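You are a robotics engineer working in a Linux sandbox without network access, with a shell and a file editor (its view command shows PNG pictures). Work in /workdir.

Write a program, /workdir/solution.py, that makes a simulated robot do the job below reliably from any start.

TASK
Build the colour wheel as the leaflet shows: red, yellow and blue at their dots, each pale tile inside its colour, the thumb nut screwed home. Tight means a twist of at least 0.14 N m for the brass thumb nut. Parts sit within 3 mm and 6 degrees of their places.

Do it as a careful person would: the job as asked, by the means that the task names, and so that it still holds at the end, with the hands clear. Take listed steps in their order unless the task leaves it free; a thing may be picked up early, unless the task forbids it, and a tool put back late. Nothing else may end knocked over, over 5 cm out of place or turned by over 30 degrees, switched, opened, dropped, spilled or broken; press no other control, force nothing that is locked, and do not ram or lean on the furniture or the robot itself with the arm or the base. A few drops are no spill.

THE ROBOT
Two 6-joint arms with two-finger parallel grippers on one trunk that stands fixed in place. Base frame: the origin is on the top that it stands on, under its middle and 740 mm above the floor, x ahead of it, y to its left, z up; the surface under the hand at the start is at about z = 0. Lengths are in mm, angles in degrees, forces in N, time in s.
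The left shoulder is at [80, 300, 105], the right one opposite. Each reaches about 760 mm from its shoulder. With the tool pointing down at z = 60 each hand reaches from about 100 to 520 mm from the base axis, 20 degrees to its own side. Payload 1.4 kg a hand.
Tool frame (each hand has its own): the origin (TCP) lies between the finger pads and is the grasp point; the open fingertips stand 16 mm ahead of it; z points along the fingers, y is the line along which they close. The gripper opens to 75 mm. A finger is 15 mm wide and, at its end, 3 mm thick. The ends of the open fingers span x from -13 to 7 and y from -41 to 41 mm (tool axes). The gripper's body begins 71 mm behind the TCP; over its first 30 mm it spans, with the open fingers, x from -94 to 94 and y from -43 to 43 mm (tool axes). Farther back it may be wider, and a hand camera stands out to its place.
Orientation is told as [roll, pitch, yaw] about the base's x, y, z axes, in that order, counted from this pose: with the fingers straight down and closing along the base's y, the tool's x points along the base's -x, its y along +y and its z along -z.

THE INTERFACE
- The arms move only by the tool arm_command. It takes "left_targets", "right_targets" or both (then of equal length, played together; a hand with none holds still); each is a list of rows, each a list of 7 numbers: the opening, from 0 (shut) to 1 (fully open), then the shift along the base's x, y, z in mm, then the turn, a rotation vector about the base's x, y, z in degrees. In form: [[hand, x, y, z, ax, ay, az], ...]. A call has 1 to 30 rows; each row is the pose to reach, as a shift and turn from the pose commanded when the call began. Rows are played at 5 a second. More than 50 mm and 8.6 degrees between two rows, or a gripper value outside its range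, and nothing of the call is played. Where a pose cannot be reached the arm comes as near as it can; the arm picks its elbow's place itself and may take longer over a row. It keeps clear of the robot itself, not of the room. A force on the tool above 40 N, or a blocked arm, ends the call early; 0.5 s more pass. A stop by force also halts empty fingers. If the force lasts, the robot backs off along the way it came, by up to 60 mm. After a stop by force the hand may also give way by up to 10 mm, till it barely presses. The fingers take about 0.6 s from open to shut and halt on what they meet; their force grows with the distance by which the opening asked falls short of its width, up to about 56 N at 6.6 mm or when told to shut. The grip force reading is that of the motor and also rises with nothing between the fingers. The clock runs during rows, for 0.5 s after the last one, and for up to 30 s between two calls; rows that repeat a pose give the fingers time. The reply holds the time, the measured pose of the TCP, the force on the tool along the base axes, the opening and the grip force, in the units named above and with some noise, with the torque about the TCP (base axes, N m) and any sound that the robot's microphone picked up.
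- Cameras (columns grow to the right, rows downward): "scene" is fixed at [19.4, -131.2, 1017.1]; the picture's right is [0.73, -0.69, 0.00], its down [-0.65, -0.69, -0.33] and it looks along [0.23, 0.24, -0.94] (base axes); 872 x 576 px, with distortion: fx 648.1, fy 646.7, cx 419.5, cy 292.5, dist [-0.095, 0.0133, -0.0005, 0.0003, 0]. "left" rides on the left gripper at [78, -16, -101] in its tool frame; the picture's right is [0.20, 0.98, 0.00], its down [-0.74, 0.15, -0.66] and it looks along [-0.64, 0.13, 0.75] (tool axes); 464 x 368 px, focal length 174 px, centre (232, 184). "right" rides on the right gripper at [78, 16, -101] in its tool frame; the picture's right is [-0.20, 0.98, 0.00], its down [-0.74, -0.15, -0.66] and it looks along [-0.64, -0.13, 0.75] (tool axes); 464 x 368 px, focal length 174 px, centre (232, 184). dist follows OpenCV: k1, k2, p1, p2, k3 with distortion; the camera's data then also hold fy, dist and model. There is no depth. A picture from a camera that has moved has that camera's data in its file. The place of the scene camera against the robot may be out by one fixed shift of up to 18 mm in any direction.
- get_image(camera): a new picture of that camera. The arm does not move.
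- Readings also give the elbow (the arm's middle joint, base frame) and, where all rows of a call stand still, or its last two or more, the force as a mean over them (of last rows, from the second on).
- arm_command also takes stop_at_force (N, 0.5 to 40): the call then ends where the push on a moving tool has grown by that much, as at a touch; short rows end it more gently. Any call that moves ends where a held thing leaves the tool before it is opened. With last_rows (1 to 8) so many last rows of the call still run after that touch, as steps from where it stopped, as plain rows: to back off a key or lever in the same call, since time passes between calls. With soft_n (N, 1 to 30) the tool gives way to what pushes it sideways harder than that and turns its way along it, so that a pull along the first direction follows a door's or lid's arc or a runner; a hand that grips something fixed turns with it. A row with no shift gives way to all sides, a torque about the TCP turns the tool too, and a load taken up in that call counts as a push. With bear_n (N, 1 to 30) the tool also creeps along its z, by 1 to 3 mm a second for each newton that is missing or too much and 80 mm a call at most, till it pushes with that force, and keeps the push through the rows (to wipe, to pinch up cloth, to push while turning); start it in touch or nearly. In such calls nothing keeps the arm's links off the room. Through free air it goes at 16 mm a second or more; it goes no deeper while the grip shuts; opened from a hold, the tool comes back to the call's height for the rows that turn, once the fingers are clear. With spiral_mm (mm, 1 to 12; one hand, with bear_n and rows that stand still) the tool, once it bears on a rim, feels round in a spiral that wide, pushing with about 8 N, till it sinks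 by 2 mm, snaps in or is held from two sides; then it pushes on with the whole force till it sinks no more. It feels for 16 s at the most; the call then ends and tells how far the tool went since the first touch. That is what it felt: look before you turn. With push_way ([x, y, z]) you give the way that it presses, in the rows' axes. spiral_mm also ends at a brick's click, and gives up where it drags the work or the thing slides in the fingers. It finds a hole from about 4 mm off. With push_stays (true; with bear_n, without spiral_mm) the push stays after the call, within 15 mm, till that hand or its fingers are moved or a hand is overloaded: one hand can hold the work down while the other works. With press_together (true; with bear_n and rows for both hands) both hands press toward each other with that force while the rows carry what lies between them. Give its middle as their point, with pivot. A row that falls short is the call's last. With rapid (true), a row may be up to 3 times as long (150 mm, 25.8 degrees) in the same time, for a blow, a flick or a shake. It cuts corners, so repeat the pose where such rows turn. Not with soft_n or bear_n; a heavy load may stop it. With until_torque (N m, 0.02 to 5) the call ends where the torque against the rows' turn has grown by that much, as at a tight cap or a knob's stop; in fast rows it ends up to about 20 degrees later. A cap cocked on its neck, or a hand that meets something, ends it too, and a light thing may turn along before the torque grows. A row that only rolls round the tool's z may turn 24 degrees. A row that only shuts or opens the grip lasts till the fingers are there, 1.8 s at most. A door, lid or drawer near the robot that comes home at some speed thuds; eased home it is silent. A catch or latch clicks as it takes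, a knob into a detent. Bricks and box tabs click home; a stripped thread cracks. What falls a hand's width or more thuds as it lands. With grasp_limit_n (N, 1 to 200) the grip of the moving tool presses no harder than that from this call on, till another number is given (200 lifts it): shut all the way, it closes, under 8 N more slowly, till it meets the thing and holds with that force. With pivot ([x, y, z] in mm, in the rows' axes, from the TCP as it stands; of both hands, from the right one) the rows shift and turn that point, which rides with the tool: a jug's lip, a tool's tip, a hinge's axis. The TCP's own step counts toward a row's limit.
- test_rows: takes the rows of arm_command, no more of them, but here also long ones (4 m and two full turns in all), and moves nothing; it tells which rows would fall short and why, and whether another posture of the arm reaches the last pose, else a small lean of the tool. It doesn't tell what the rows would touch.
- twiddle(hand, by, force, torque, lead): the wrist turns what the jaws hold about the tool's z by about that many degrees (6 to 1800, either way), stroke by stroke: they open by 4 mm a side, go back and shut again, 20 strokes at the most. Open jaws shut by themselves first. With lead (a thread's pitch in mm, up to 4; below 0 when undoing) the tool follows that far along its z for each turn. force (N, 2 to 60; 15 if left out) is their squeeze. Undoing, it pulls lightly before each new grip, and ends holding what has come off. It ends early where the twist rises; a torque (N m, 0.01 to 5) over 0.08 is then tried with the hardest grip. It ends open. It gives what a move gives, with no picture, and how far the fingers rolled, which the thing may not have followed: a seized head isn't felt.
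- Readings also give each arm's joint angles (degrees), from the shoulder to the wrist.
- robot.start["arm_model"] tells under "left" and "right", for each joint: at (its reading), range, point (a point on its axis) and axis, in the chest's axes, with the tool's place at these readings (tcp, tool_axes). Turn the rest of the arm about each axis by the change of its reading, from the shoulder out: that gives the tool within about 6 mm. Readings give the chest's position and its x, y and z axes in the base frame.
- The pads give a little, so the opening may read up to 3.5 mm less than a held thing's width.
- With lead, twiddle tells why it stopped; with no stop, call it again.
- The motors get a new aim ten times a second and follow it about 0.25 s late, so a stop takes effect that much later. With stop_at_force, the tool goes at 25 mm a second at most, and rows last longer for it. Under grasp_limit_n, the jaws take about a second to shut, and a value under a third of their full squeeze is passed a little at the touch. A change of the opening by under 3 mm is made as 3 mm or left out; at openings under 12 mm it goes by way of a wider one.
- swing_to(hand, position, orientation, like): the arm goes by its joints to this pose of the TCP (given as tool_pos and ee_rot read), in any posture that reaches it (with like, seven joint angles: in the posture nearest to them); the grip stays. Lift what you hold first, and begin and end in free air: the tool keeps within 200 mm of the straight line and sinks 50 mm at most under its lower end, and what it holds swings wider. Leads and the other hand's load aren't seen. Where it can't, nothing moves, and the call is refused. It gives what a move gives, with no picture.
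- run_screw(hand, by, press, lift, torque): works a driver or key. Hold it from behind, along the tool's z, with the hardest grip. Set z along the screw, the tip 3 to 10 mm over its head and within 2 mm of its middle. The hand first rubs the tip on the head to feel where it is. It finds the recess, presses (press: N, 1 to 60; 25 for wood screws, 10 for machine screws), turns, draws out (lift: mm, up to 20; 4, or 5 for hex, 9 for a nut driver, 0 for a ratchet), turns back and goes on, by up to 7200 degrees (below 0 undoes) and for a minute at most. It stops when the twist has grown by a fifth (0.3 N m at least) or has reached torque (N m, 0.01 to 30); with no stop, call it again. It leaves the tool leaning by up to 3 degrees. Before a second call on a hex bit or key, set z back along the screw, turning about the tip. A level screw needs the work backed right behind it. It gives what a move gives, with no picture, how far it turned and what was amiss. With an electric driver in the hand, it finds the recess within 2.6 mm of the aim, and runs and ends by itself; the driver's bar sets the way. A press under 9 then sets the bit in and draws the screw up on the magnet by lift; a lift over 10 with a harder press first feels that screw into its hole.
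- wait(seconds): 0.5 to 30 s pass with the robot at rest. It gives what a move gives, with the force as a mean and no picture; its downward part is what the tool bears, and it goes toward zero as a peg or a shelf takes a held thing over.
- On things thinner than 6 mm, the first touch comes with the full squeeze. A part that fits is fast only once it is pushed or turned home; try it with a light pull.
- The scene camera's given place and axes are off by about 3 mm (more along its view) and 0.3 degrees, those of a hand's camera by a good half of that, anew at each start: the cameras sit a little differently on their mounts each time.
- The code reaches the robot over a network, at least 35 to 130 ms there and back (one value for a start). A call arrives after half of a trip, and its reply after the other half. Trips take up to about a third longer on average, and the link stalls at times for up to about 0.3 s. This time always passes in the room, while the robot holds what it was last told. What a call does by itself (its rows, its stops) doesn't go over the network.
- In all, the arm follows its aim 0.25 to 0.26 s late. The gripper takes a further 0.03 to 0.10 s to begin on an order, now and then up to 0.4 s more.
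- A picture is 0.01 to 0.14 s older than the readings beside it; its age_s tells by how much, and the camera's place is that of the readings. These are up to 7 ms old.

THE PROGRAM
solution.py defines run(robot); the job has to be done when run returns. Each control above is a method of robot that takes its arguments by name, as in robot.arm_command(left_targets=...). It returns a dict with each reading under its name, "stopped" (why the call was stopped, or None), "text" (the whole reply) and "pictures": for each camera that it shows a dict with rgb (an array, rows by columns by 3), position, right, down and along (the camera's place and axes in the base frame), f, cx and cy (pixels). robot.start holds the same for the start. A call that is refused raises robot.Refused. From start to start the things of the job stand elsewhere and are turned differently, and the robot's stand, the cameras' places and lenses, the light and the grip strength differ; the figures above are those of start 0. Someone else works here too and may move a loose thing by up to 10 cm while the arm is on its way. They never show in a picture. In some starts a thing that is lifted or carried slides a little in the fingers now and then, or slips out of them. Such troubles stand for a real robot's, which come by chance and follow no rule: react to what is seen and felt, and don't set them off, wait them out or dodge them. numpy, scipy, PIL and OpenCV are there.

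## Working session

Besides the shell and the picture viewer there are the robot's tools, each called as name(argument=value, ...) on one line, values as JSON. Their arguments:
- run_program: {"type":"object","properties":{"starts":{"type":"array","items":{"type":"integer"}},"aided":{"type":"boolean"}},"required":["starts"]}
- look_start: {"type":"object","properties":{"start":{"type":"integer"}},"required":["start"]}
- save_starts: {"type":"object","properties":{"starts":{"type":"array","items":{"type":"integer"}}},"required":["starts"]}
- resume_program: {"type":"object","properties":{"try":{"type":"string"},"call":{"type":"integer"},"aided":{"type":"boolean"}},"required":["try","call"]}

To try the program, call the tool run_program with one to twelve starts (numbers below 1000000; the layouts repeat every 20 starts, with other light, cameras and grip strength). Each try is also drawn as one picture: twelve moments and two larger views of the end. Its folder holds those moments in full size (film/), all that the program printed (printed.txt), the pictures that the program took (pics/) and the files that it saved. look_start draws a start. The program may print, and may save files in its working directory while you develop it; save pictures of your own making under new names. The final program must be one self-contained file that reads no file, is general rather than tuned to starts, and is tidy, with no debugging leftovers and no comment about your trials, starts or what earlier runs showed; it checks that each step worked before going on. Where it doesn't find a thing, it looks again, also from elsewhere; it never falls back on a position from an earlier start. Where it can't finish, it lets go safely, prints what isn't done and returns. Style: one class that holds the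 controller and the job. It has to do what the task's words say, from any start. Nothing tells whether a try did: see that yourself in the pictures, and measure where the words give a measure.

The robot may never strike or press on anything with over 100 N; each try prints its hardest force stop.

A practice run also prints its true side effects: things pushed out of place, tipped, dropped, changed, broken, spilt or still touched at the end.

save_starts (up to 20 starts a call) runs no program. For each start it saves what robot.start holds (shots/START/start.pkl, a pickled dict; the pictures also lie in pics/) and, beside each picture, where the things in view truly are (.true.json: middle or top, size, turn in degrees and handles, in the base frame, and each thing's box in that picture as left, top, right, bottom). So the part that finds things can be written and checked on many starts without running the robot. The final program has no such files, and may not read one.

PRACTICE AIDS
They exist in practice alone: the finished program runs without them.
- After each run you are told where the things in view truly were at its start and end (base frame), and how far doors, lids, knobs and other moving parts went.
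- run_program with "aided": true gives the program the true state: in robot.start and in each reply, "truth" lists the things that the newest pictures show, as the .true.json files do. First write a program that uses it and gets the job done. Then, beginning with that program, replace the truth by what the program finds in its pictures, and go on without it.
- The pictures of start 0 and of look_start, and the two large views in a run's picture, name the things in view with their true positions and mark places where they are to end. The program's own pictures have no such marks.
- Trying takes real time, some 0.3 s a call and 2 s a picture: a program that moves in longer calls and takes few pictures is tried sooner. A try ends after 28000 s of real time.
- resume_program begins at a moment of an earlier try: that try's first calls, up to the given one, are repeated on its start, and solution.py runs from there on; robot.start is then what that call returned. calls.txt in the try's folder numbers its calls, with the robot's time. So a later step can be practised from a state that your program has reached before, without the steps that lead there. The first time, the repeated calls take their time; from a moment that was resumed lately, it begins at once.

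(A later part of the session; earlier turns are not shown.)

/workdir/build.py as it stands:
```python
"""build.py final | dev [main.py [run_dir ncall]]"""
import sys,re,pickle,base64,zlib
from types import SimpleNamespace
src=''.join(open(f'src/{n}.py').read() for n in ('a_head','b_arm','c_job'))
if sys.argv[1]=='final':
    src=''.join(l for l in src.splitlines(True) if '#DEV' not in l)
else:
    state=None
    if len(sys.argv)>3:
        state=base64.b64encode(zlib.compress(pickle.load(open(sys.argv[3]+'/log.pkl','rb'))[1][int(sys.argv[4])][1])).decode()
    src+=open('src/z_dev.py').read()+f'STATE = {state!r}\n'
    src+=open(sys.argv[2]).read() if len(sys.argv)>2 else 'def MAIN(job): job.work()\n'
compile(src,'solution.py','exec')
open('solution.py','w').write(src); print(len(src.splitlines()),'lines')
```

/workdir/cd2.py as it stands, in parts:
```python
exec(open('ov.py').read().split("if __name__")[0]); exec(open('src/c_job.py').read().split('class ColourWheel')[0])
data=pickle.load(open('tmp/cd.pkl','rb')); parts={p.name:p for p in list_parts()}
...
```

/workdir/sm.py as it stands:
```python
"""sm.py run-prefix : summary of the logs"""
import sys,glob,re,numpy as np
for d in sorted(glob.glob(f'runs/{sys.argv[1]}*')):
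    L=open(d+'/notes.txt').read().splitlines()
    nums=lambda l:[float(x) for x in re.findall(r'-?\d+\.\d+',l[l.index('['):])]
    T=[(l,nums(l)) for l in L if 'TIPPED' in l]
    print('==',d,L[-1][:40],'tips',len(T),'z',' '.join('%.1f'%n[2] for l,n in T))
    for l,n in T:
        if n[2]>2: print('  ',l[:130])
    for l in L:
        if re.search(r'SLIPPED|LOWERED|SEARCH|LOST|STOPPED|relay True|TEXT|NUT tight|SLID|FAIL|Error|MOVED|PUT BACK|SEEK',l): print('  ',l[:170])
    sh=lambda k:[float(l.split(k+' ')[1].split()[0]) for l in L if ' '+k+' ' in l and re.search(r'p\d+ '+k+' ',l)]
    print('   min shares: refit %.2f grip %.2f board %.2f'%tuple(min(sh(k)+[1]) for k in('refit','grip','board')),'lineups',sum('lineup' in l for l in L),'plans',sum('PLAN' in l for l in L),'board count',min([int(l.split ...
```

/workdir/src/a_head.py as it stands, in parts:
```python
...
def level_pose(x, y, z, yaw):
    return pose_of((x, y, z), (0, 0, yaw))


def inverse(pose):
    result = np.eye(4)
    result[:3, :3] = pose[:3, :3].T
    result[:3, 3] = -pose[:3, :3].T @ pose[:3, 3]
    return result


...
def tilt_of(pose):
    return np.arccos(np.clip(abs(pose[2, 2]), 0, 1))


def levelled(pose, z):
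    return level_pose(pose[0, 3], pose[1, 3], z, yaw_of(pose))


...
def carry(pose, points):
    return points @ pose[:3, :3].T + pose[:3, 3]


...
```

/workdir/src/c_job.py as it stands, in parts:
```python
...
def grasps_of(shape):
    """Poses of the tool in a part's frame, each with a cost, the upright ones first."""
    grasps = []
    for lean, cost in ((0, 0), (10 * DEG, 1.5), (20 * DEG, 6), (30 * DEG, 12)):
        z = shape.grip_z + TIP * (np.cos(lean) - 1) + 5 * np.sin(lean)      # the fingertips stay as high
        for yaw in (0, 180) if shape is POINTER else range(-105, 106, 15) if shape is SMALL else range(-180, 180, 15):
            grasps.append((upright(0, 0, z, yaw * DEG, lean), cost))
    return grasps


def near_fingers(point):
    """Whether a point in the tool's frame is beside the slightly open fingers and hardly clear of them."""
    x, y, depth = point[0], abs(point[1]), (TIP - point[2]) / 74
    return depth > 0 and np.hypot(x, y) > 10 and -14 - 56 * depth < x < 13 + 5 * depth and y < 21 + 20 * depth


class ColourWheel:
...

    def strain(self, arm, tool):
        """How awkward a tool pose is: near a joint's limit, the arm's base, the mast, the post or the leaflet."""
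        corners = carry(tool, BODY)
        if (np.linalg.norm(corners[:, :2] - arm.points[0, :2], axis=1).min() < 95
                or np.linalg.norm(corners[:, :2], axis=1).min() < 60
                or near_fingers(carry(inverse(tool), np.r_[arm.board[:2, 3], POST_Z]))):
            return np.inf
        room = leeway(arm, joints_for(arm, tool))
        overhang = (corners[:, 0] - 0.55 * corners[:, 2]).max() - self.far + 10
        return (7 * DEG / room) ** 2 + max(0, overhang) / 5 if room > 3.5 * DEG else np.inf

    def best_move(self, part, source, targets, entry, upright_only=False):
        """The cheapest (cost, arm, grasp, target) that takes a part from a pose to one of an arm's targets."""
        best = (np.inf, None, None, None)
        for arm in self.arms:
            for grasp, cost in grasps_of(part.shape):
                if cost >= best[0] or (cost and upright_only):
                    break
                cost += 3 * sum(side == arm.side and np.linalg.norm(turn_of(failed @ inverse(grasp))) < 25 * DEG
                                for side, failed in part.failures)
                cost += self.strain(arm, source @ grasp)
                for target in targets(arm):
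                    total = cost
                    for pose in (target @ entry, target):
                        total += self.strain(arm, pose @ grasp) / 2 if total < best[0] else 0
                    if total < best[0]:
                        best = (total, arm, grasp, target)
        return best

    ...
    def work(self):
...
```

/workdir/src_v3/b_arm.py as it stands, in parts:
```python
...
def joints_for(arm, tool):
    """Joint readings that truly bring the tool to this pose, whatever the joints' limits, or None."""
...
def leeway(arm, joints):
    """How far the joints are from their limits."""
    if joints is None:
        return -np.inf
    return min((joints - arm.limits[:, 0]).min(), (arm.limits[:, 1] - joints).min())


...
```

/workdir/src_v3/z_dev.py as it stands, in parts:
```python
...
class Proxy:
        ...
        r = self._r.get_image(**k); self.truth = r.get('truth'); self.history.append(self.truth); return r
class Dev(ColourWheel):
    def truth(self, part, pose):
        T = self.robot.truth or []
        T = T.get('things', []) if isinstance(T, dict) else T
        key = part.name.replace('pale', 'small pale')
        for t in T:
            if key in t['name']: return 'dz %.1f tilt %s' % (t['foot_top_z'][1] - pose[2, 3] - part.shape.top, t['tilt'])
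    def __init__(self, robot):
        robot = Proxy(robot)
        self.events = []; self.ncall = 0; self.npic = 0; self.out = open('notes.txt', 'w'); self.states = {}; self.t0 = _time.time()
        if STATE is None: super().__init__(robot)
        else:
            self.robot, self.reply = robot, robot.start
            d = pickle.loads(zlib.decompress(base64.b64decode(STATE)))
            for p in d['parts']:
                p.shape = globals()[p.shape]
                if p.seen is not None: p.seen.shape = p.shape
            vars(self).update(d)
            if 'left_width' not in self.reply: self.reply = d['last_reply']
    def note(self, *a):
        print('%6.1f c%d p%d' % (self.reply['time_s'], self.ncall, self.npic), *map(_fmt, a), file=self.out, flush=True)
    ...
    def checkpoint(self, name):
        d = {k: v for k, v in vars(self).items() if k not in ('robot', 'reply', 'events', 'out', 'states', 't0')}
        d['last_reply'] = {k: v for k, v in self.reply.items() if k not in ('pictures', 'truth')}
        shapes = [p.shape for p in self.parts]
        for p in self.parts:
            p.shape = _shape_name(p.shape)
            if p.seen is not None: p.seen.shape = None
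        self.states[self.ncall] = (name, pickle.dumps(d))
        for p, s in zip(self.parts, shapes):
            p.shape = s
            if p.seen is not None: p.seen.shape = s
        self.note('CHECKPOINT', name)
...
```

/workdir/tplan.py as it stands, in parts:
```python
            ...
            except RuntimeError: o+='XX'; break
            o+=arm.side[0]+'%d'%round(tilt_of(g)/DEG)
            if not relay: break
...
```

```bash
cd /workdir && python3 - <<'E'
C='src/c_job.py'; s=open(C).read()
def swap(first, nxt, new):
    global s
    a=s.index(first); b=s.index(nxt,a+1); s=s[:a]+new+s[b:]
def sub(old,new):
    global s
    assert s.count(old)==1,(s.count(old),old); s=s.replace(old,new)
swap('    def strain(self','    def best_move','''    def strain(self, arm, tool):
        """How awkward a tool pose is: near a joint's limit, the arm's base, the mast, the post or the leaflet."""
        corners = carry(tool, BODY)
        from_base, from_mast = (np.linalg.norm(corners[:, :2] - xy, axis=1).min() for xy in (arm.points[0, :2], 0))
        if from_base < 80 or from_mast < 60 or near_fingers(carry(inverse(tool), np.r_[arm.board[:2, 3], POST_Z])):
            return np.inf
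        room = leeway(arm, joints_for(arm, tool))
        if room < 3.5 * DEG:
            return np.inf
        overhang = (corners[:, 0] - 0.55 * corners[:, 2]).max() - self.far + 10
        return (7 * DEG / room) ** 2 + max(0, 100 - from_base) / 4 + max(0, overhang) / 5

''')
sub('((0, 0), (10 * DEG, 1.5), (20 * DEG, 6), (30 * DEG, 12))','((0, 0), (10 * DEG, 1.5), (-10 * DEG, 2), (20 * DEG, 6), (30 * DEG, 12))')
sub('5 * np.sin(lean)      #','5 * abs(np.sin(lean))     #')
open(C,'w').write(s)
t=open('tplan.py').read()
t=t.replace("'%d'%round(tilt_of(g)/DEG)","'%d'%round(np.arcsin(g[2,0])/DEG*-1)")
open('tplan.py','w').write(t)
E
python3 build.py dev; python3 tplan.py $(seq 0 2 19) > tmp/tp0.txt & python3 tplan.py $(seq 1 2 19) > tmp/tp1.txt; wait; cat tmp/tp0.txt tmp/tp1.txt | sort -n
```

```text
1437 lines
 0     l0     l0   r0l0   r0l0     l0     l0   r0l0   r0l0     l0     l0     l0   r0l0     l0   r0l0   r0l0 [210  10] [29, 0] 64s
 1     l0     l0     r0     r0     r0     l0     r0     r0     l0     l0     l0     r0     l0     r0     r0 [ 170 -100] [14, 29] 7s
 2     l0     l0     r0   r-10     r0     l0     r0     r0     l0     l0     l0     r0     l0    r10     r0 [130 -30] [29, 5] 6s
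 3     l0     l0     r0     r0     r0     l0     r0     r0     l0     l0     l0     r0     l0     r0     r0 [160 -90] [17, 29] 7s
 4     l0     l0   r0l0   r0l0     l0     l0   r-10   r0l0     l0     l0     l0   r-10     l0   r0l0   r0l0 [190   0] [29, 0] 43s
 5     l0     l0     r0     r0     r0     l0     r0     r0     l0     l0     l0     r0     l0     r0     r0 [ 110 -100] [29, 29] 7s
 6     l0     l0     r0     r0     r0     l0     r0     r0     l0     l0     l0     r0     l0     r0     r0 [120 -70] [29, 29] 5s
 7     l0   l-10     r0     r0     r0   l0r0     r0     r0     r0     r0   l-10     r0   l-10     r0     r0 [160 -10] [0, 29] 26s
 8     l0     l0   r-10   r0l0     l0     l0     r0   r-10     l0     l0     l0     r0     l0   r-10   r0l0 [160 -20] [29, 2] 20s
 9     l0     l0     r0     r0     r0     l0     r0     r0     l0     l0     l0     r0     l0     r0     r0 [180 -80] [10, 12] 7s
10     l0     l0     r0     r0     r0     l0     r0     r0     l0     l0     l0     r0     l0     r0     r0 [ 150 -100] [29, 29] 6s
11     l0     l0     r0     r0     r0   l-10     r0     r0     l0    l10     l0     r0     l0     r0     r0 [170  10] [4, 29] 9s
12     l0     l0   r-10   r0l0     r0     l0     r0   r-10     l0     l0     l0     r0     l0   r-10   r0l0 [190 -30] [29, 1] 21s
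13     l0     l0     r0     r0     r0     l0     r0     r0     l0     l0     l0     r0     l0     r0     r0 [ 170 -100] [14, 16] 8s
14     l0     l0     r0     r0     l0     l0     r0     r0     l0     l0     l0     r0     l0     r0     r0 [ 130 -100] [29, 29] 5s
15     l0     l0     r0    r10   l-10     l0   r-10     r0     l0     l0     l0   r-10     l0    r10     r0 [200 -50] [29, 2] 8s
16     l0     l0     r0     r0     r0     l0     r0     r0     l0     l0     l0     r0     l0    r10     r0 [140 -70] [29, 11] 6s
17     l0     l0     r0     r0     r0     l0     l0     r0     l0     l0     l0     l0     l0   r-10     r0 [110 -60] [29, 29] 5s
18     l0     l0     r0     r0     r0     l0     r0     r0     l0     l0     l0     r0     l0     r0     r0 [ 140 -100] [29, 29] 6s
19     l0     l0     r0     r0     r0     l0     r0     r0     l0     l0     l0     r0     l0     r0     r0 [ 140 -100] [29, 29] 7s
```

```bash
cd /workdir && python3 - <<'E'
C='src/c_job.py'; s=open(C).read()
s=s.replace('(-10 * DEG, 2), (20','(-10 * DEG, 4.5), (20')
open(C,'w').write(s)
D='src/z_dev.py'; s=open(D).read()
s=s.replace('''class Dev(ColourWheel):''','''    drop = 0
    def arm_command(self, **k):
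        job = self.job
        key = [n for n in k if n.endswith('_targets')][0]; rows = k[key]
        if job.held and rows[0][0] == 0 and 'grasp_limit_n' not in k and job.held.name not in job.dropped and job.rng.random() < self.drop * (2.5 if len(rows) > 8 and job.held.near is not None and abs(np.array(rows)[:, 1:3]).max() > 40 else .5):
            job.dropped.append(job.held.name); n = job.rng.integers(1, len(rows) + 1)
            r = self._r.arm_command(**{key: rows[:n] + [[.6] + rows[n - 1][1:]] * 2})
            r = dict(self._r.arm_command(**{key: [[0, 0, 0, 0, 0, 0, 0]] * 2})); r['stopped'] = 'SIMULATED DROP'
            job.note('DROP', job.held.name, r[key[:-8] + '_tool_pos'])
            return r
        return self._r.arm_command(**k)
class Dev(ColourWheel):
    shift = 0
    def install(self, part):
        if self.rng.random() < self.shift:
            b = levelled(self.arms[0].board, LATTICE_Z); a = self.rng.uniform(0, 6.3); d = self.rng.uniform(20, 80)
            c = b @ level_pose(d * np.cos(a), d * np.sin(a), 0, self.rng.uniform(-.4, .4)) @ inverse(b)
            for arm in self.arms: arm.board = c @ arm.board
            self.note('SHIFT BOARD', d)
        super().install(part)''')
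s=s.replace('''        robot = Proxy(robot)
''','''        robot = Proxy(robot); robot.job = self; self.dropped = []; self.rng = np.random.default_rng(int(abs(robot.start['left_tool_pos'][0]) * 10) if 'left_tool_pos' in robot.start else 1)
''')
s=s.replace("'states', 't0')","'states', 't0', 'rng')")
open(D,'w').write(s)
t=open('sm.py').read().replace("MOVED|PUT BACK|SEEK'","MOVED|PUT BACK|SEEK|DROP|SHIFT|NOT SEATED|BLOCKED|SWAP'").replace("SLIPPED|LOWERED|","")
open('sm.py','w').write(t)
E
cat > tmp/chaos.py <<'E'
def MAIN(job):
    job.robot.drop = 0.1; job.shift = 0.12
    job.work()
E
python3 build.py dev tmp/chaos.py; python3 -m pyflakes solution.py 2>&1 | head
```

```text
1458 lines
python3.13: No module named pyflakes
```

run_program(starts=[37,20,22,26,29,33], aided=true)

```text
start 37: the program ran to its end; ended at 481 s after 170 calls; force stops 0; side effects: none; picture: runs/013_start37/film.png
truly, at the start (base frame, mm): colour wheel board middle [250.0, 53.0, 34.0], turned -89.0 degrees; large red tile middle [293.0, -176.0, 18.0], turned -87.0 degrees; large orange tile middle [383.0, 366.0, 18.0], turned -101.0 degrees; large yellow tile middle [203.0, 364.0, 18.0], turned 81.0 degrees; large green tile middle [196.0, -166.0, 18.0], turned -101.0 degrees; large blue tile middle [289.0, 361.0, 18.0], turned -75.0 degrees; large purple tile middle [393.0, -186.0, 18.0], turned 91.0 degrees; small pale orange tile middle [255.0, -267.0, 18.0], turned 0.0 degrees; small pale yellow tile middle [325.0, -272.0, 18.0], turned -175.0 degrees; small pale green tile middle [330.0, 249.0, 18.0], turned -109.0 degrees; small pale blue tile middle [185.0, -261.0, 18.0], turned -25.0 degrees; small pale purple tile middle [265.0, 243.0, 18.0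], turned 71.0 degrees; wooden spacer middle [399.0, 245.0, 16.0], turned -89.0 degrees; black pointer middle [235.0, -323.0, 11.0], turned -95.0 degrees; brass thumb nut middle [383.0, -316.0, 11.0], turned 85.0 degrees; tile tray middle [295.0, 314.0, 7.0], turned -89.0 degrees
truly, at the end (base frame, mm): colour wheel board middle [250.0, 52.0, 34.0], turned -89.0 degrees; large red tile middle [293.0, -176.0, 18.0], turned -87.0 degrees; large orange tile middle [383.0, 366.0, 18.0], turned -101.0 degrees; large yellow tile middle [251.0, 228.0, 22.0], turned 89.0 degrees; large green tile middle [196.0, -166.0, 18.0], turned -101.0 degrees; large blue tile middle [211.0, 115.0, 25.0], turned 31.0 degrees; large purple tile middle [393.0, -186.0, 18.0], turned 91.0 degrees; small pale orange tile middle [255.0, -267.0, 18.0], turned 0.0 degrees; small pale yellow tile middle [325.0, -272.0, 18.0], turned -175.0 degrees; small pale blue tile middle [185.0, -261.0, 18.0], turned -25.0 degrees; black pointer middle [235.0, -323.0, 11.0], turned -95.0 degrees; brass thumb nut middle [383.0, -316.0, 11.0], turned 85.0 degrees; tile tray middle [295.0, 314.0, 7.0], turned -89.0 degrees; tile and pointer tray middle [288.0, -235.0, 7.0], turned -95.0 degrees; yellow painting shirt middle [197.0, 808.0, 32.0], its own corners (two of the hem, then the upper outer ends) [[180.0, 762.0, 2.0], [185.0, 827.0, 1.0], [180.0, 894.0, 1.0], [238.0, 747.0, 1.0]], the middle of its top edge [190.0, 849.0, 34.0], 19% lying open
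Stopped: the large yellow tile can't be found
Not done: the large yellow tile isn't in its place; the large red tile isn't in its place; the large purple tile isn't in its place; the large green tile isn't in its place; the large orange tile isn't in its place; the pale blue tile isn't in its place; the pale yellow tile isn't in its place; the pale red tile isn't in its place; the pale purple tile isn't in its place; the pale green tile isn't in its place; the pale orange tile isn't in its place; the spacer isn't in its place; the pointer isn't in its place; the thumb nut isn't in its place; the thumb nut isn't tight
time 481.2 placed 1

start 20: the program ran to its end; ended at 1832 s after 761 calls; force stops 0; side effects: none; picture: runs/013_start20/film.png
truly, at the start (base frame, mm): colour wheel board middle [374.0, 117.0, 34.0], turned -89.0 degrees; large red tile middle [356.0, -140.0, 18.0], turned -86.0 degrees; large orange tile middle [454.0, 431.0, 18.0], turned -102.0 degrees; large yellow tile middle [273.0, 431.0, 18.0], turned 80.0 degrees; large green tile middle [258.0, -132.0, 18.0], turned -100.0 degrees; large blue tile middle [360.0, 427.0, 18.0], turned -76.0 degrees; large purple tile middle [456.0, -149.0, 18.0], turned 92.0 degrees; small pale red tile middle [266.0, 311.0, 18.0], turned -60.0 degrees; small pale orange tile middle [319.0, -233.0, 18.0], turned 1.0 degrees; small pale yellow tile middle [389.0, -236.0, 18.0], turned -174.0 degrees; small pale green tile middle [399.0, 314.0, 18.0], turned -110.0 degrees; small pale blue tile middle [249.0, -227.0, 18.0], turned -24.0 degrees; small pale purple tile middle [334.0, 310.0, 18.0], turned 70.0 degrees; wooden spacer middle [468.0, 310.0, 16.0], turned -90.0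 degrees; black pointer middle [300.0, -288.0, 11.0], turned -94.0 degrees; brass thumb nut middle [448.0, -279.0, 11.0], turned 86.0 degrees
truly, at the end (base frame, mm): colour wheel board middle [373.0, 118.0, 34.0], turned -89.0 degrees; large red tile middle [447.0, 120.0, 25.0], turned -90.0 degrees; large orange tile middle [410.0, 54.0, 25.0], turned -149.0 degrees; large yellow tile middle [336.0, 53.0, 25.0], turned 151.0 degrees; large green tile middle [298.0, 117.0, 25.0], turned 91.0 degrees; large blue tile middle [335.0, 183.0, 25.0], turned 31.0 degrees; large purple tile middle [409.0, 184.0, 25.0], turned -29.0 degrees; small pale red tile middle [410.0, 119.0, 25.0], turned -90.0 degrees; small pale orange tile middle [392.0, 87.0, 25.0], turned -150.0 degrees; small pale yellow tile middle [355.0, 86.0, 25.0], turned 151.0 degrees; small pale green tile middle [335.0, 119.0, 25.0], turned 91.0 degrees; small pale blue tile middle [354.0, 150.0, 25.0], turned 30.0 degrees; small pale purple tile middle [391.0, 150.0, 25.0], turned -29.0 degrees; wooden spacer middle [373.0, 118.0, 31.0], turned 1.0 degrees; black pointer middle [373.0, 118.0, 50.0], turned -149.0 degrees; brass thumb nut middle [373.0, 118.0, 65.0], turned 177.0 degrees
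The colour wheel is built and its nut is tight.
time 1832.3 placed 15

start 22: the program ran to its end; ended at 1494 s after 638 calls; force stops 0; side effects: none; picture: runs/013_start22/film.png
truly, at the start (base frame, mm): colour wheel board middle [253.0, 106.0, 34.0], turned -94.0 degrees; large red tile middle [292.0, -143.0, 18.0], turned -75.0 degrees; large orange tile middle [381.0, 427.0, 18.0], turned -102.0 degrees; large yellow tile middle [201.0, 426.0, 18.0], turned 80.0 degrees; large green tile middle [195.0, -154.0, 18.0], turned -89.0 degrees; large blue tile middle [287.0, 422.0, 18.0], turned -76.0 degrees; large purple tile middle [393.0, -132.0, 18.0], turned 103.0 degrees; small pale red tile middle [194.0, 306.0, 18.0], turned -60.0 degrees; small pale orange tile middle [275.0, -241.0, 18.0], turned 12.0 degrees; small pale yellow tile middle [344.0, -230.0, 18.0], turned -163.0 degrees; small pale green tile middle [327.0, 310.0, 18.0], turned -110.0 degrees; small pale blue tile middle [205.0, -249.0, 18.0], turned -13.0 degrees; small pale purple tile middle [262.0, 305.0, 18.0], turned 70.0 degrees; wooden spacer middle [396.0, 306.0, 16.0], turned -90.0 degrees; black pointer middle [267.0, -299.0, 11.0], turned -83.0 degrees; brass thumb nut middle [410.0, -261.0, 11.0], turned 97.0 degrees
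truly, at the end (base frame, mm): colour wheel board middle [250.0, 104.0, 34.0], turned -94.0 degrees; large red tile middle [324.0, 99.0, 25.0], turned -94.0 degrees; large orange tile middle [282.0, 38.0, 25.0], turned -154.0 degrees; large yellow tile middle [209.0, 42.0, 25.0], turned 147.0 degrees; large green tile middle [176.0, 109.0, 25.0], turned 86.0 degrees; large blue tile middle [217.0, 171.0, 25.0], turned 26.0 degrees; large purple tile middle [291.0, 166.0, 25.0], turned -34.0 degrees; small pale red tile middle [287.0, 102.0, 25.0], turned -94.0 degrees; small pale orange tile middle [266.0, 71.0, 25.0], turned -154.0 degrees; small pale yellow tile middle [229.0, 73.0, 25.0], turned 147.0 degrees; small pale green tile middle [213.0, 107.0, 25.0], turned 86.0 degrees; small pale blue tile middle [234.0, 137.0, 25.0], turned 27.0 degrees; small pale purple tile middle [270.0, 134.0, 25.0], turned -34.0 degrees; wooden spacer middle [250.0, 104.0, 31.0], turned 57.0 degrees; black pointer middle [250.0, 104.0, 50.0], turned 26.0 degrees; brass thumb nut middle [250.0, 104.0, 65.0], turned 124.0 degrees
The colour wheel is built and its nut is tight.
time 1493.5 placed 15

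start 26: the program ran to its end; ended at 998 s after 328 calls; force stops 0; side effects: none; picture: runs/013_start26/film.png
truly, at the start (base frame, mm): colour wheel board middle [268.0, 48.0, 34.0], turned -97.0 degrees; large red tile middle [293.0, -188.0, 18.0], turned -81.0 degrees; large orange tile middle [404.0, 381.0, 18.0], turned -102.0 degrees; large yellow tile middle [223.0, 381.0, 18.0], turned 80.0 degrees; large blue tile middle [310.0, 377.0, 18.0], turned -76.0 degrees; large purple tile middle [394.0, -186.0, 18.0], turned 97.0 degrees; small pale red tile middle [216.0, 261.0, 18.0], turned -60.0 degrees; small pale orange tile middle [266.0, -283.0, 18.0], turned 6.0 degrees; small pale yellow tile middle [336.0, -279.0, 18.0], turned -169.0 degrees; small pale green tile middle [349.0, 264.0, 18.0], turned -110.0 degrees; small pale blue tile middle [196.0, -285.0, 18.0], turned -19.0 degrees; small pale purple tile middle [284.0, 260.0, 18.0], turned 70.0 degrees; wooden spacer middle [418.0, 260.0, 16.0], turned -90.0 degrees; black pointer middle [252.0, -340.0, 11.0], turned -89.0 degrees; brass thumb nut middle [399.0, -317.0, 11.0], turned 91.0 degrees; tile tray middle [315.0, 330.0, 7.0], turned -90.0 degrees
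truly, at the end (base frame, mm): colour wheel board middle [268.0, 48.0, 34.0], turned -97.0 degrees; large red tile middle [342.0, 38.0, 25.0], turned -97.0 degrees; large orange tile middle [404.0, 381.0, 18.0], turned -102.0 degrees; large yellow tile middle [223.0, -12.0, 25.0], turned 143.0 degrees; large green tile middle [195.0, -189.0, 18.0], turned -95.0 degrees; large blue tile middle [239.0, 117.0, 25.0], turned 23.0 degrees; large purple tile middle [379.0, -58.0, 14.0], turned 81.0 degrees; small pale red tile middle [216.0, 262.0, 18.0], turned -60.0 degrees; small pale orange tile middle [266.0, -283.0, 18.0], turned 6.0 degrees; small pale yellow tile middle [336.0, -279.0, 18.0], turned -169.0 degrees; small pale green tile middle [349.0, 264.0, 18.0], turned -110.0 degrees; small pale blue tile middle [196.0, -285.0, 18.0], turned -19.0 degrees; small pale purple tile middle [284.0, 260.0, 18.0], turned 70.0 degrees; wooden spacer middle [418.0, 260.0, 16.0], turned -90.0 degrees; black pointer middle [252.0, -340.0, 11.0], turned -89.0 degrees; brass thumb nut middle [399.0, -317.0, 11.0], turned 91.0 degrees
Stopped: the large purple tile doesn't go into its place
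Not done: the large purple tile isn't in its place; the large green tile isn't in its place; the large orange tile isn't in its place; the pale blue tile isn't in its place; the pale yellow tile isn't in its place; the pale red tile isn't in its place; the pale purple tile isn't in its place; the pale green tile isn't in its place; the pale orange tile isn't in its place; the spacer isn't in its place; the pointer isn't in its place; the thumb nut isn't in its place; the thumb nut isn't tight
time 998.4 placed 3

start 29: the program ran to its end; ended at 1382 s after 594 calls; force stops 0; side effects: none; picture: runs/013_start29/film.png
truly, at the start (base frame, mm): colour wheel board middle [358.0, -6.0, 34.0], turned -88.0 degrees; large red tile middle [348.0, -247.0, 18.0], turned -175.0 degrees; large orange tile middle [437.0, 319.0, 18.0], turned -103.0 degrees; large yellow tile middle [257.0, 322.0, 18.0], turned 79.0 degrees; large green tile middle [245.0, -213.0, 18.0], turned -101.0 degrees; large blue tile middle [343.0, 316.0, 18.0], turned -77.0 degrees; large purple tile middle [443.0, -232.0, 18.0], turned 91.0 degrees; small pale red tile middle [248.0, 202.0, 18.0], turned -61.0 degrees; small pale orange tile middle [305.0, -314.0, 18.0], turned 0.0 degrees; small pale yellow tile middle [375.0, -318.0, 18.0], turned -175.0 degrees; small pale green tile middle [381.0, 203.0, 18.0], turned -111.0 degrees; small pale blue tile middle [235.0, -308.0, 18.0], turned -25.0 degrees; small pale purple tile middle [316.0, 199.0, 18.0], turned 69.0 degrees; wooden spacer middle [450.0, 198.0, 16.0], turned -91.0 degrees; black pointer middle [286.0, -370.0, 11.0], turned -95.0 degrees; brass thumb nut middle [434.0, -362.0, 11.0], turned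 85.0 degrees
truly, at the end (base frame, mm): colour wheel board middle [358.0, -4.0, 34.0], turned -89.0 degrees; large red tile middle [433.0, -4.0, 25.0], turned -89.0 degrees; large orange tile middle [397.0, -68.0, 25.0], turned -150.0 degrees; large yellow tile middle [321.0, -70.0, 25.0], turned 151.0 degrees; large green tile middle [284.0, -6.0, 25.0], turned 91.0 degrees; large blue tile middle [320.0, 60.0, 25.0], turned 31.0 degrees; small pale red tile middle [395.0, -4.0, 25.0], turned -89.0 degrees; small pale orange tile middle [306.0, -314.0, 18.0], turned 0.0 degrees; small pale yellow tile middle [340.0, -36.0, 25.0], turned 152.0 degrees; small pale green tile middle [236.0, 54.0, 20.0], turned -63.0 degrees; small pale blue tile middle [339.0, 27.0, 25.0], turned 31.0 degrees; small pale purple tile middle [376.0, 28.0, 25.0], turned -30.0 degrees; black pointer middle [286.0, -370.0, 11.0], turned -95.0 degrees; brass thumb nut middle [434.0, -362.0, 11.0], turned 85.0 degrees; tile and pointer tray middle [338.0, -282.0, 7.0], turned -95.0 degrees; tile tray middle [348.0, 269.0, 7.0], turned -91.0 degrees
Stopped: the pale green tile can't be found
Not done: the pale green tile isn't in its place; the pale orange tile isn't in its place; the spacer isn't in its place; the pointer isn't in its place; the thumb nut isn't in its place; the thumb nut isn't tight
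time 1382.4 placed 10

start 33: the program ran to its end; ended at 1386 s after 628 calls; force stops 0; side effects: none; picture: runs/013_start33/film.png
truly, at the start (base frame, mm): colour wheel board middle [343.0, -2.0, 34.0], turned -92.0 degrees; large red tile middle [353.0, -244.0, 18.0], turned -83.0 degrees; large orange tile middle [435.0, 335.0, 18.0], turned -98.0 degrees; large yellow tile middle [255.0, 324.0, 18.0], turned 84.0 degrees; large green tile middle [255.0, -242.0, 18.0], turned -97.0 degrees; large blue tile middle [358.0, 327.0, 18.0], turned -76.0 degrees; large purple tile middle [454.0, -247.0, 18.0], turned 95.0 degrees; small pale red tile middle [256.0, 204.0, 18.0], turned -56.0 degrees; small pale orange tile middle [323.0, -338.0, 18.0], turned 4.0 degrees; small pale yellow tile middle [392.0, -337.0, 18.0], turned -171.0 degrees; small pale green tile middle [388.0, 216.0, 18.0], turned -106.0 degrees; small pale blue tile middle [252.0, -337.0, 18.0], turned -21.0 degrees; small pale purple tile middle [323.0, 207.0, 18.0], turned 74.0 degrees; wooden spacer middle [457.0, 216.0, 16.0], turned -86.0 degrees; black pointer middle [307.0, -395.0, 11.0], turned -91.0 degrees; brass thumb nut middle [454.0, -377.0, 11.0], turned 89.0 degrees
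truly, at the end (base frame, mm): colour wheel board middle [344.0, -1.0, 34.0], turned -92.0 degrees; large red tile middle [418.0, -4.0, 25.0], turned -92.0 degrees; large orange tile middle [378.0, -67.0, 25.0], turned -152.0 degrees; large yellow tile middle [304.0, -64.0, 25.0], turned 148.0 degrees; large green tile middle [270.0, 2.0, 25.0], turned 87.0 degrees; large blue tile middle [309.0, 65.0, 25.0], turned 28.0 degrees; large purple tile middle [383.0, 62.0, 25.0], turned -32.0 degrees; small pale red tile middle [381.0, -2.0, 25.0], turned -93.0 degrees; small pale orange tile middle [361.0, -34.0, 25.0], turned -153.0 degrees; small pale yellow tile middle [324.0, -32.0, 25.0], turned 148.0 degrees; small pale green tile middle [307.0, 0.0, 25.0], turned 88.0 degrees; small pale blue tile middle [327.0, 32.0, 25.0], turned 28.0 degrees; small pale purple tile middle [363.0, 30.0, 25.0], turned -33.0 degrees; wooden spacer middle [343.0, -1.0, 31.0], turned -120.0 degrees; black pointer middle [344.0, -1.0, 50.0], turned -152.0 degrees; brass thumb nut middle [344.0, -1.0, 65.0], turned -77.0 degrees
The colour wheel is built and its nut is tight.
time 1385.8 placed 15
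```

```bash
cd /workdir && python3 sm.py 013 | cut -c1-150 | grep -v -E "STOPPED SIM|relay True|SEARCH"
```

```text
== runs/013_start20 1832.3 c755 p213 END real 2563.49 tips 12 z -0.4 -0.4 0.1 -0.4 -0.7 -0.4 -0.4 -0.2 -0.3 -0.6 -0.6 -0.3
    256.1 c104 p40 DROP large red tile [209.40 -6.30 78.90]
    261.0 c105 p40 LOST large red tile 0.00 [210.11 7.77 53.43]
    331.2 c128 p45 MOVED large red tile 0
    453.2 c172 p58 DROP large purple tile [373.90 173.10 115.70]
    461.0 c174 p59 PUT BACK large purple tile
    461.0 c174 p59 LOST large purple tile 0.00 [375.03 167.53 91.04]
    779.1 c303 p98 MOVED pale yellow tile 0
    887.2 c355 p116 SHIFT BOARD 39.66
    908.9 c366 p120 BOARD LOST
    908.9 c366 p120 PUT BACK pale green tile
    942.2 c380 p123 DROP pale green tile [352.40 157.30 113.30]
    946.0 c382 p124 PUT BACK pale green tile
    946.0 c382 p124 LOST pale green tile 0.00 [350.69 149.16 87.33]
   1028.9 c422 p137 SHIFT BOARD 48.95
   1055.9 c431 p140 DROP pale orange tile [290.60 -71.50 81.20]
   1060.4 c432 p140 LOST pale orange tile 0.00 [288.89 -67.93 53.35]
   1107.7 c452 p145 MOVED pale orange tile 0
   1121.6 c457 p147 MOVED pale orange tile 1
   1152.0 c470 p152 BOARD LOST
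   1206.2 c494 p160 DROP spacer [375.30 124.40 86.40]
   1212.5 c496 p160 PUT BACK spacer
   1212.5 c496 p160 LOST spacer 0.00 [373.76 112.20 73.84]
   1335.9 c550 p174 MOVED pointer 0
   1351.0 c559 p177 DROP pointer [373.20 124.30 111.80]
   1358.4 c561 p178 PUT BACK pointer
   1358.4 c561 p178 LOST pointer 0.00 [372.09 115.60 91.94]
   1377.9 c568 p180 MOVED pointer 0
   1528.6 c624 p194 MOVED thumb nut 0
   1825.5 c751 p212 NUT tight True [0.06 0.07 0.11 0.21 0.35] 0.14
   min shares: refit 0.27 grip 0.67 board 0.08 lineups 36 plans 40 board count 123
== runs/013_start22 1493.5 c634 p187 END real 2067.70 tips 12 z 0.4 1.1 -0.1 0.1 1.0 -0.5 0.2 0.5 -0.3 -0.3 0.3 0.2
    137.0 c59 p25   saw pale green tile 0.95 [363.79 -210.63 2.20] -78.98 [105.16 0.09 1.07 0.00] 0.69 SWAP
    463.6 c197 p69 DROP pale blue tile [234.60 -207.70 81.50]
    467.5 c199 p70 PUT BACK pale blue tile
    467.5 c199 p70 LOST pale blue tile 0.00 [232.62 -206.83 55.34]
    520.8 c221 p76 MOVED pale blue tile 0
    573.8 c242 p83 MOVED pale yellow tile 0
    598.1 c250 p86 DROP pale yellow tile [137.10 -33.70 83.30]
    603.8 c251 p86 LOST pale yellow tile 0.00 [131.84 -28.74 54.60]
    622.5 c258 p88 MOVED pale yellow tile 0
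    633.7 c262 p90 MOVED pale yellow tile 1
    782.8 c330 p112 SHIFT BOARD 53.64
    893.3 c370 p127 DROP pale green tile [224.70 167.20 116.60]
    900.8 c372 p128 PUT BACK pale green tile
    900.8 c372 p128 LOST pale green tile 0.00 [216.10 159.45 87.08]
    962.9 c402 p138 BOARD LOST
   1016.6 c425 p145 DROP pale orange tile [266.90 67.60 120.90]
   1024.2 c428 p146 PUT BACK pale orange tile
   1024.2 c428 p146 LOST pale orange tile 0.00 [267.51 70.83 29.06]
   1486.5 c630 p186 NUT tight True [0.14 0.20 0.22 0.17 0.36] 0.07
   min shares: refit 0.11 grip 0.60 board 0.07 lineups 33 plans 28 board count 109
== runs/013_start26  998.4 c325 p116 END real 1177.34 tips 3 z -0.3 -0.5 -1.0
    128.9 c57 p23 DROP large blue tile [308.00 365.10 77.80]
    132.3 c59 p24 PUT BACK large blue tile
    132.3 c59 p24 LOST large blue tile 0.00 [304.30 366.62 51.28]
    179.9 c78 p29 MOVED large blue tile 0
    196.8 c82 p30 MOVED large blue tile 0
    213.9 c86 p31 MOVED large blue tile 0
    226.5 c89 p32 MOVED large blue tile 0
    284.7 c117 p42 DROP large yellow tile [224.70 -4.20 118.50]
    292.6 c119 p43 PUT BACK large yellow tile
    292.6 c119 p43 LOST large yellow tile 0.00 [221.23 -13.92 91.07]
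    323.9 c127 p45 MOVED large yellow tile 0
    356.3 c134 p47 MOVED large yellow tile 0
    392.1 c142 p49 MOVED large yellow tile 0
    426.4 c149 p51 MOVED large yellow tile 0
    455.4 c155 p53 MOVED large yellow tile 0
    487.5 c161 p55 MOVED large yellow tile 0
    636.3 c225 p77 DROP large purple tile [341.20 -12.90 108.20]
    643.0 c227 p78 PUT BACK large purple tile
    643.0 c227 p78 LOST large purple tile 0.00 [346.17 -16.74 76.90]
    710.0 c245 p85 MOVED large purple tile 1
    726.1 c249 p87 MOVED large purple tile 0
    755.5 c259 p92 MOVED large purple tile 3
    773.9 c265 p95 MOVED large purple tile 1
    789.6 c269 p97 MOVED large purple tile 0
    810.8 c273 p99 MOVED large purple tile 0
    847.7 c286 p104 LOST large purple tile 0.00 [374.82 -65.59 22.26]
    884.8 c299 p108 LOST large purple tile 0.00 [379.22 -63.13 16.15]
    920.3 c310 p112 MOVED large purple tile 1
    954.9 c317 p114 MOVED large purple tile 0
    989.6 c324 p116 MOVED large purple tile 0
    989.6 c324 p116 FAIL the large purple tile doesn't go into its place
   min shares: refit 0.14 grip 0.77 board 0.94 lineups 9 plans 29 board count 351
== runs/013_start29 1382.4 c586 p208 END real 1743.43 tips 13 z 1.4 -0.3 11.1 -0.4 -0.1 1.0 9.3 9.5 0.1 0.1 -0.1 -0.2 -0.9
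    246.1 c113 p45 TIPPED large red tile [0.74 -2.15 11.07 -0.18 -1.21 -0.83]
    454.9 c213 p81 TIPPED large orange tile [-0.35 1.84 9.33 0.50 -0.70 -0.06]
    477.3 c225 p86 TIPPED large orange tile [0.42 2.87 9.46 0.77 -0.70 -0.08]
    137.6 c61 p25 DROP large blue tile [318.20 51.80 42.10]
    217.6 c98 p38 DROP large red tile [435.70 -4.50 50.10]
    270.7 c130 p53 PUT BACK large red tile
    397.9 c190 p74 DROP large green tile [279.40 -6.40 39.10]
    408.2 c194 p75 SHIFT BOARD 61.98
    432.9 c203 p77 DROP large orange tile [437.90 318.60 41.80]
    440.3 c207 p79 BOARD LOST
    478.5 c226 p86 PUT BACK large orange tile
    550.0 c259 p96 DROP pale blue tile [319.10 -196.80 91.20]
    554.1 c261 p97 PUT BACK pale blue tile
    554.1 c261 p97 LOST pale blue tile 0.00 [317.59 -194.90 65.32]
    629.1 c296 p108 SHIFT BOARD 33.55
    638.0 c299 p109 MOVED pale yellow tile 0
    660.9 c311 p114 BOARD LOST
    666.0 c314 p115 DROP pale yellow tile [338.40 -39.50 61.30]
    668.7 c316 p116 PUT BACK pale yellow tile
    668.7 c316 p116 LOST pale yellow tile 0.00 [335.23 -41.08 34.26]
    690.4 c324 p119 MOVED pale yellow tile 1
    708.9 c328 p121 MOVED pale yellow tile 0
    739.2 c336 p124 MOVED pale yellow tile 1
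    777.3 c346 p127 MOVED pale yellow tile 1
    806.0 c352 p129 MOVED pale yellow tile 0
    841.9 c361 p132 MOVED pale yellow tile 1
    877.7 c369 p134 MOVED pale yellow tile 0
    919.9 c381 p138 STOPPED stopped in row 6 (left hand): the held thing left the tool; the commanded pose is now the measured one
    984.3 c418 p150 DROP pale red tile [323.70 138.80 101.00]
    988.4 c420 p151 PUT BACK pale red tile
    988.4 c420 p151 LOST pale red tile 0.00 [326.64 141.54 69.73]
   1114.7 c479 p170 SHIFT BOARD 66.58
   1134.2 c488 p173 DROP pale green tile [350.00 -64.90 121.90]
   1139.1 c490 p174 PUT BACK pale green tile
   1139.1 c490 p174 LOST pale green tile 0.00 [358.44 -63.16 91.40]
   1195.1 c513 p180 MOVED pale green tile 1
   1378.0 c585 p208 FAIL the pale green tile can't be found
   min shares: refit 0.15 grip 0.37 board 0.08 lineups 56 plans 29 board count 162
== runs/013_start33 1385.8 c623 p181 END real 1819.08 tips 14 z 0.8 15.4 14.2 -0.1 -0.2 -1.3 0.5 0.1 0.2 -0.5 0.1 -0.5 -0.3 -0.2
    267.1 c119 p43 TIPPED large yellow tile [4.35 -0.68 15.37 0.57 -1.82 0.32]
    277.5 c123 p44 TIPPED large yellow tile [4.14 -0.25 14.15 0.26 -1.86 0.34]
    127.6 c56 p22 DROP large blue tile [359.60 328.40 55.60]
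    131.1 c58 p23 LOST large blue tile 0.00 [359.22 328.34 27.54]
    213.3 c95 p34 SHIFT BOARD 66.67
    235.2 c103 p36 DROP large yellow tile [253.40 326.20 43.80]
    243.2 c107 p38 BOARD LOST
    278.5 c124 p44 PUT BACK large yellow tile
    384.2 c174 p60 DROP large purple tile [384.00 73.80 123.90]
    392.1 c176 p61 PUT BACK large purple tile
    392.1 c176 p61 LOST large purple tile 0.00 [392.77 70.32 92.90]
    483.2 c216 p73 SHIFT BOARD 65.53
    521.4 c233 p79 BOARD LOST
    858.7 c391 p132 DROP spacer [453.50 210.20 52.60]
    862.0 c393 p133 LOST spacer 0.00 [454.20 215.24 26.58]
    948.5 c432 p144 SHIFT BOARD 78.84
    974.7 c444 p148 BOARD LOST
   1028.7 c467 p155 DROP thumb nut [398.80 -125.60 98.30]
   1032.6 c469 p156 PUT BACK thumb nut
   1032.6 c469 p156 LOST thumb nut 0.00 [401.15 -129.84 78.26]
   1089.0 c491 p161 MOVED thumb nut 0
   1378.4 c619 p180 NUT tight True [0.02 0.11 0.18 0.19 0.36] 0.10
   min shares: refit 0.47 grip 0.38 board 0.08 lineups 49 plans 25 board count 125
== runs/013_start37  481.2 c168 p67 END real 619.01 tips 1 z -0.6
    130.3 c57 p23 DROP large blue tile [275.70 323.50 88.60]
    134.7 c59 p24 PUT BACK large blue tile
    134.7 c59 p24 LOST large blue tile 0.00 [276.27 322.41 58.88]
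    241.0 c106 p38 DROP large yellow tile [213.30 217.60 99.20]
    246.6 c108 p39 PUT BACK large yellow tile
    246.6 c108 p39 LOST large yellow tile 0.00 [213.95 217.52 69.61]
    473.4 c167 p67 FAIL the large yellow tile can't be found
   min shares: refit 0.88 grip 0.63 board 0.79 lineups 3 plans 4 board count 336
```

```bash
cd /workdir && grep -v "ease miss" runs/013_start26/notes.txt | awk '$1>=636 && $1<=850' | cut -c1-190 | head -90; python3 ov.py 013_start26 79 80 83 84 85 86 87 88 90 -f
```

```text
 636.3 c225 p77 grip 0.81 58 change [0.88 4.62 -0.28 -0.13 0.04 0.77] at [3.87 0.85 26.38] loose 0.92 [2.93 0.82 27.93] [0.18 -1.86 -1.48] true dz 1.3 tilt 0
 636.3 c225 p77 DROP large purple tile [341.20 -12.90 108.20]
 643.0 c226 p77 STOPPED SIMULATED DROP
 643.0 c227 p78 PUT BACK large purple tile
 643.0 c227 p78 LOST large purple tile 0.00 [346.17 -16.74 76.90]
 646.0 c229 p78 SEARCH large purple tile
 685.6 c239 p82   saw pale yellow tile 0.98 [335.81 -280.32 2.53] -79.27 [53.58 0.29 0.80 0.00] 0.23 
 694.1 c241 p83   fallen? 0.69 0.70 [387.09 -66.13 9.04] [5.19 -13.06 8.94] 0.35
 694.1 c241 p83   fallen? 0.70 0.71 [387.11 -66.29 9.50] [5.08 -14.14 8.92] 0.34
 694.1 c241 p83   fallen? 0.64 0.64 [386.92 -66.33 9.93] [4.98 -13.89 9.04] 0.33
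 694.1 c241 p83 PLAN large purple tile right cost 3.69 yaw -15.00 lean 0.00 relay True
 706.7 c243 p84 refit 0.72 96 [2.47 2.38 3.23] z 13.41 tilt 23.42 [267.30 0.54 0.51 0.00] 0.09
 710.0 c245 p85 refit 0.42 125 [-4.28 -1.16 2.08] z 15.48 tilt 8.92 [268.12 0.56 0.56 0.00] 0.32
 710.0 c245 p85 MOVED large purple tile 1
 710.0 c245 p85 SEARCH large purple tile
 715.7 c247 p86   fallen? 0.63 0.73 [386.09 -66.22 9.55] [-4.36 -8.15 5.29] 0.05
 715.7 c247 p86 PLAN large purple tile right cost 3.72 yaw -45.00 lean 0.00 relay True
 726.1 c249 p87 refit 0.49 124 [2.78 1.64 1.79] z 11.57 tilt 9.82 [272.05 0.54 0.50 0.00] 0.20
 726.1 c249 p87 MOVED large purple tile 0
 726.1 c249 p87 SEARCH large purple tile
 732.4 c251 p88   fallen? 0.62 0.71 [385.74 -65.92 10.22] [-2.62 -8.94 5.69] 0.05
 732.4 c251 p88   fallen? 0.66 0.71 [385.62 -65.77 10.46] [-0.18 -9.25 6.34] 0.06
 732.4 c251 p88 PLAN large purple tile right cost 3.71 yaw 60.00 lean 0.00 relay True
 746.2 c253 p89 refit 0.70 104 [4.36 1.65 0.71] z 11.84 tilt 30.96 [271.31 0.53 0.27 0.00] 0.12
 749.6 c255 p90 refit 0.70 101 [-2.14 -1.28 -0.57] z 11.27 tilt 12.28 [269.40 0.55 0.42 0.00] 0.18
 752.6 c257 p91 refit 0.81 88 [-0.22 -1.12 0.37] z 11.64 tilt 13.88 [267.90 0.55 0.45 0.00] 0.19
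 755.5 c259 p92 refit 0.14 125 [-0.61 -3.28 -3.17] z 8.46 tilt 13.55 [339.37 0.28 0.33 0.00] 26.37
 755.5 c259 p92 MOVED large purple tile 3
 755.5 c259 p92 SEARCH large purple tile
 760.8 c261 p93   fallen? 0.63 0.63 [375.59 -63.57 9.71] [0.65 -11.06 2.48] 0.09
 760.8 c261 p93   fallen? 0.62 0.62 [375.19 -63.53 10.48] [0.13 -8.80 2.46] 0.06
 760.8 c261 p93   fallen? 0.67 0.71 [374.76 -63.42 11.06] [1.19 -5.56 2.84] 0.05
 760.8 c261 p93 PLAN large purple tile right cost 3.72 yaw 15.00 lean 0.00 relay True
 770.5 c263 p94 refit 0.75 93 [1.79 3.07 2.61] z 13.89 tilt 26.61 [267.79 0.56 0.46 0.00] 0.32
 773.9 c265 p95 refit 0.45 115 [-2.12 -1.14 2.33] z 16.22 tilt 2.95 [267.11 0.54 0.48 0.00] 0.10
 773.9 c265 p95 MOVED large purple tile 1
 773.9 c265 p95 SEARCH large purple tile
 779.1 c267 p96   fallen? 0.67 0.75 [374.05 -61.79 10.45] [-0.79 -5.26 1.83] 0.08
 779.1 c267 p96 PLAN large purple tile right cost 3.74 yaw 90.00 lean 0.00 relay True
 789.6 c269 p97 refit 0.49 112 [-1.61 -0.12 11.17] z 21.43 tilt 8.29 [275.17 0.38 0.31 0.00] 2.28
 789.6 c269 p97 MOVED large purple tile 0
 789.6 c269 p97 SEARCH large purple tile
 795.3 c271 p98   fallen? 0.67 0.75 [374.46 -62.66 10.67] [1.62 -3.53 2.11] 0.08
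 795.3 c271 p98 PLAN large purple tile right cost 3.74 yaw 120.00 lean 0.00 relay True
 810.8 c273 p99 refit 0.45 110 [-0.94 4.14 -0.37] z 10.35 tilt 22.54 [274.30 0.51 0.29 0.00] 0.16
 810.8 c273 p99 MOVED large purple tile 0
 810.8 c273 p99 SEARCH large purple tile
 817.4 c275 p100   fallen? 0.62 0.63 [374.81 -62.68 10.95] [-2.32 -8.15 1.17] 0.08
 817.4 c275 p100 PLAN large purple tile left cost 3.82 yaw 45.00 lean 0.00 relay True
 833.8 c278 p101 refit 0.55 112 [-0.28 -2.44 2.22] z 13.21 tilt 11.34 [267.99 0.56 0.47 0.00] 0.34
 837.4 c280 p102 refit 0.55 110 [-0.98 2.31 -2.89] z 10.32 tilt 10.42 [268.00 0.55 0.55 0.00] 0.22
 840.5 c282 p103 refit 0.70 81 [1.51 -0.80 3.66] z 13.98 tilt 17.94 [267.87 0.53 0.58 0.00] 0.04
 843.5 c284 p104 refit 0.60 101 [-0.23 -1.86 2.26] z 16.24 tilt 9.59 [265.89 0.50 0.59 0.00] 0.03
 847.7 c286 p104 shut 0.00 touched True z 22.25 seen 16.24 off [-1.36 -0.69 3.19]
 847.7 c286 p104 LOST large purple tile 0.00 [374.82 -65.59 22.26]
```

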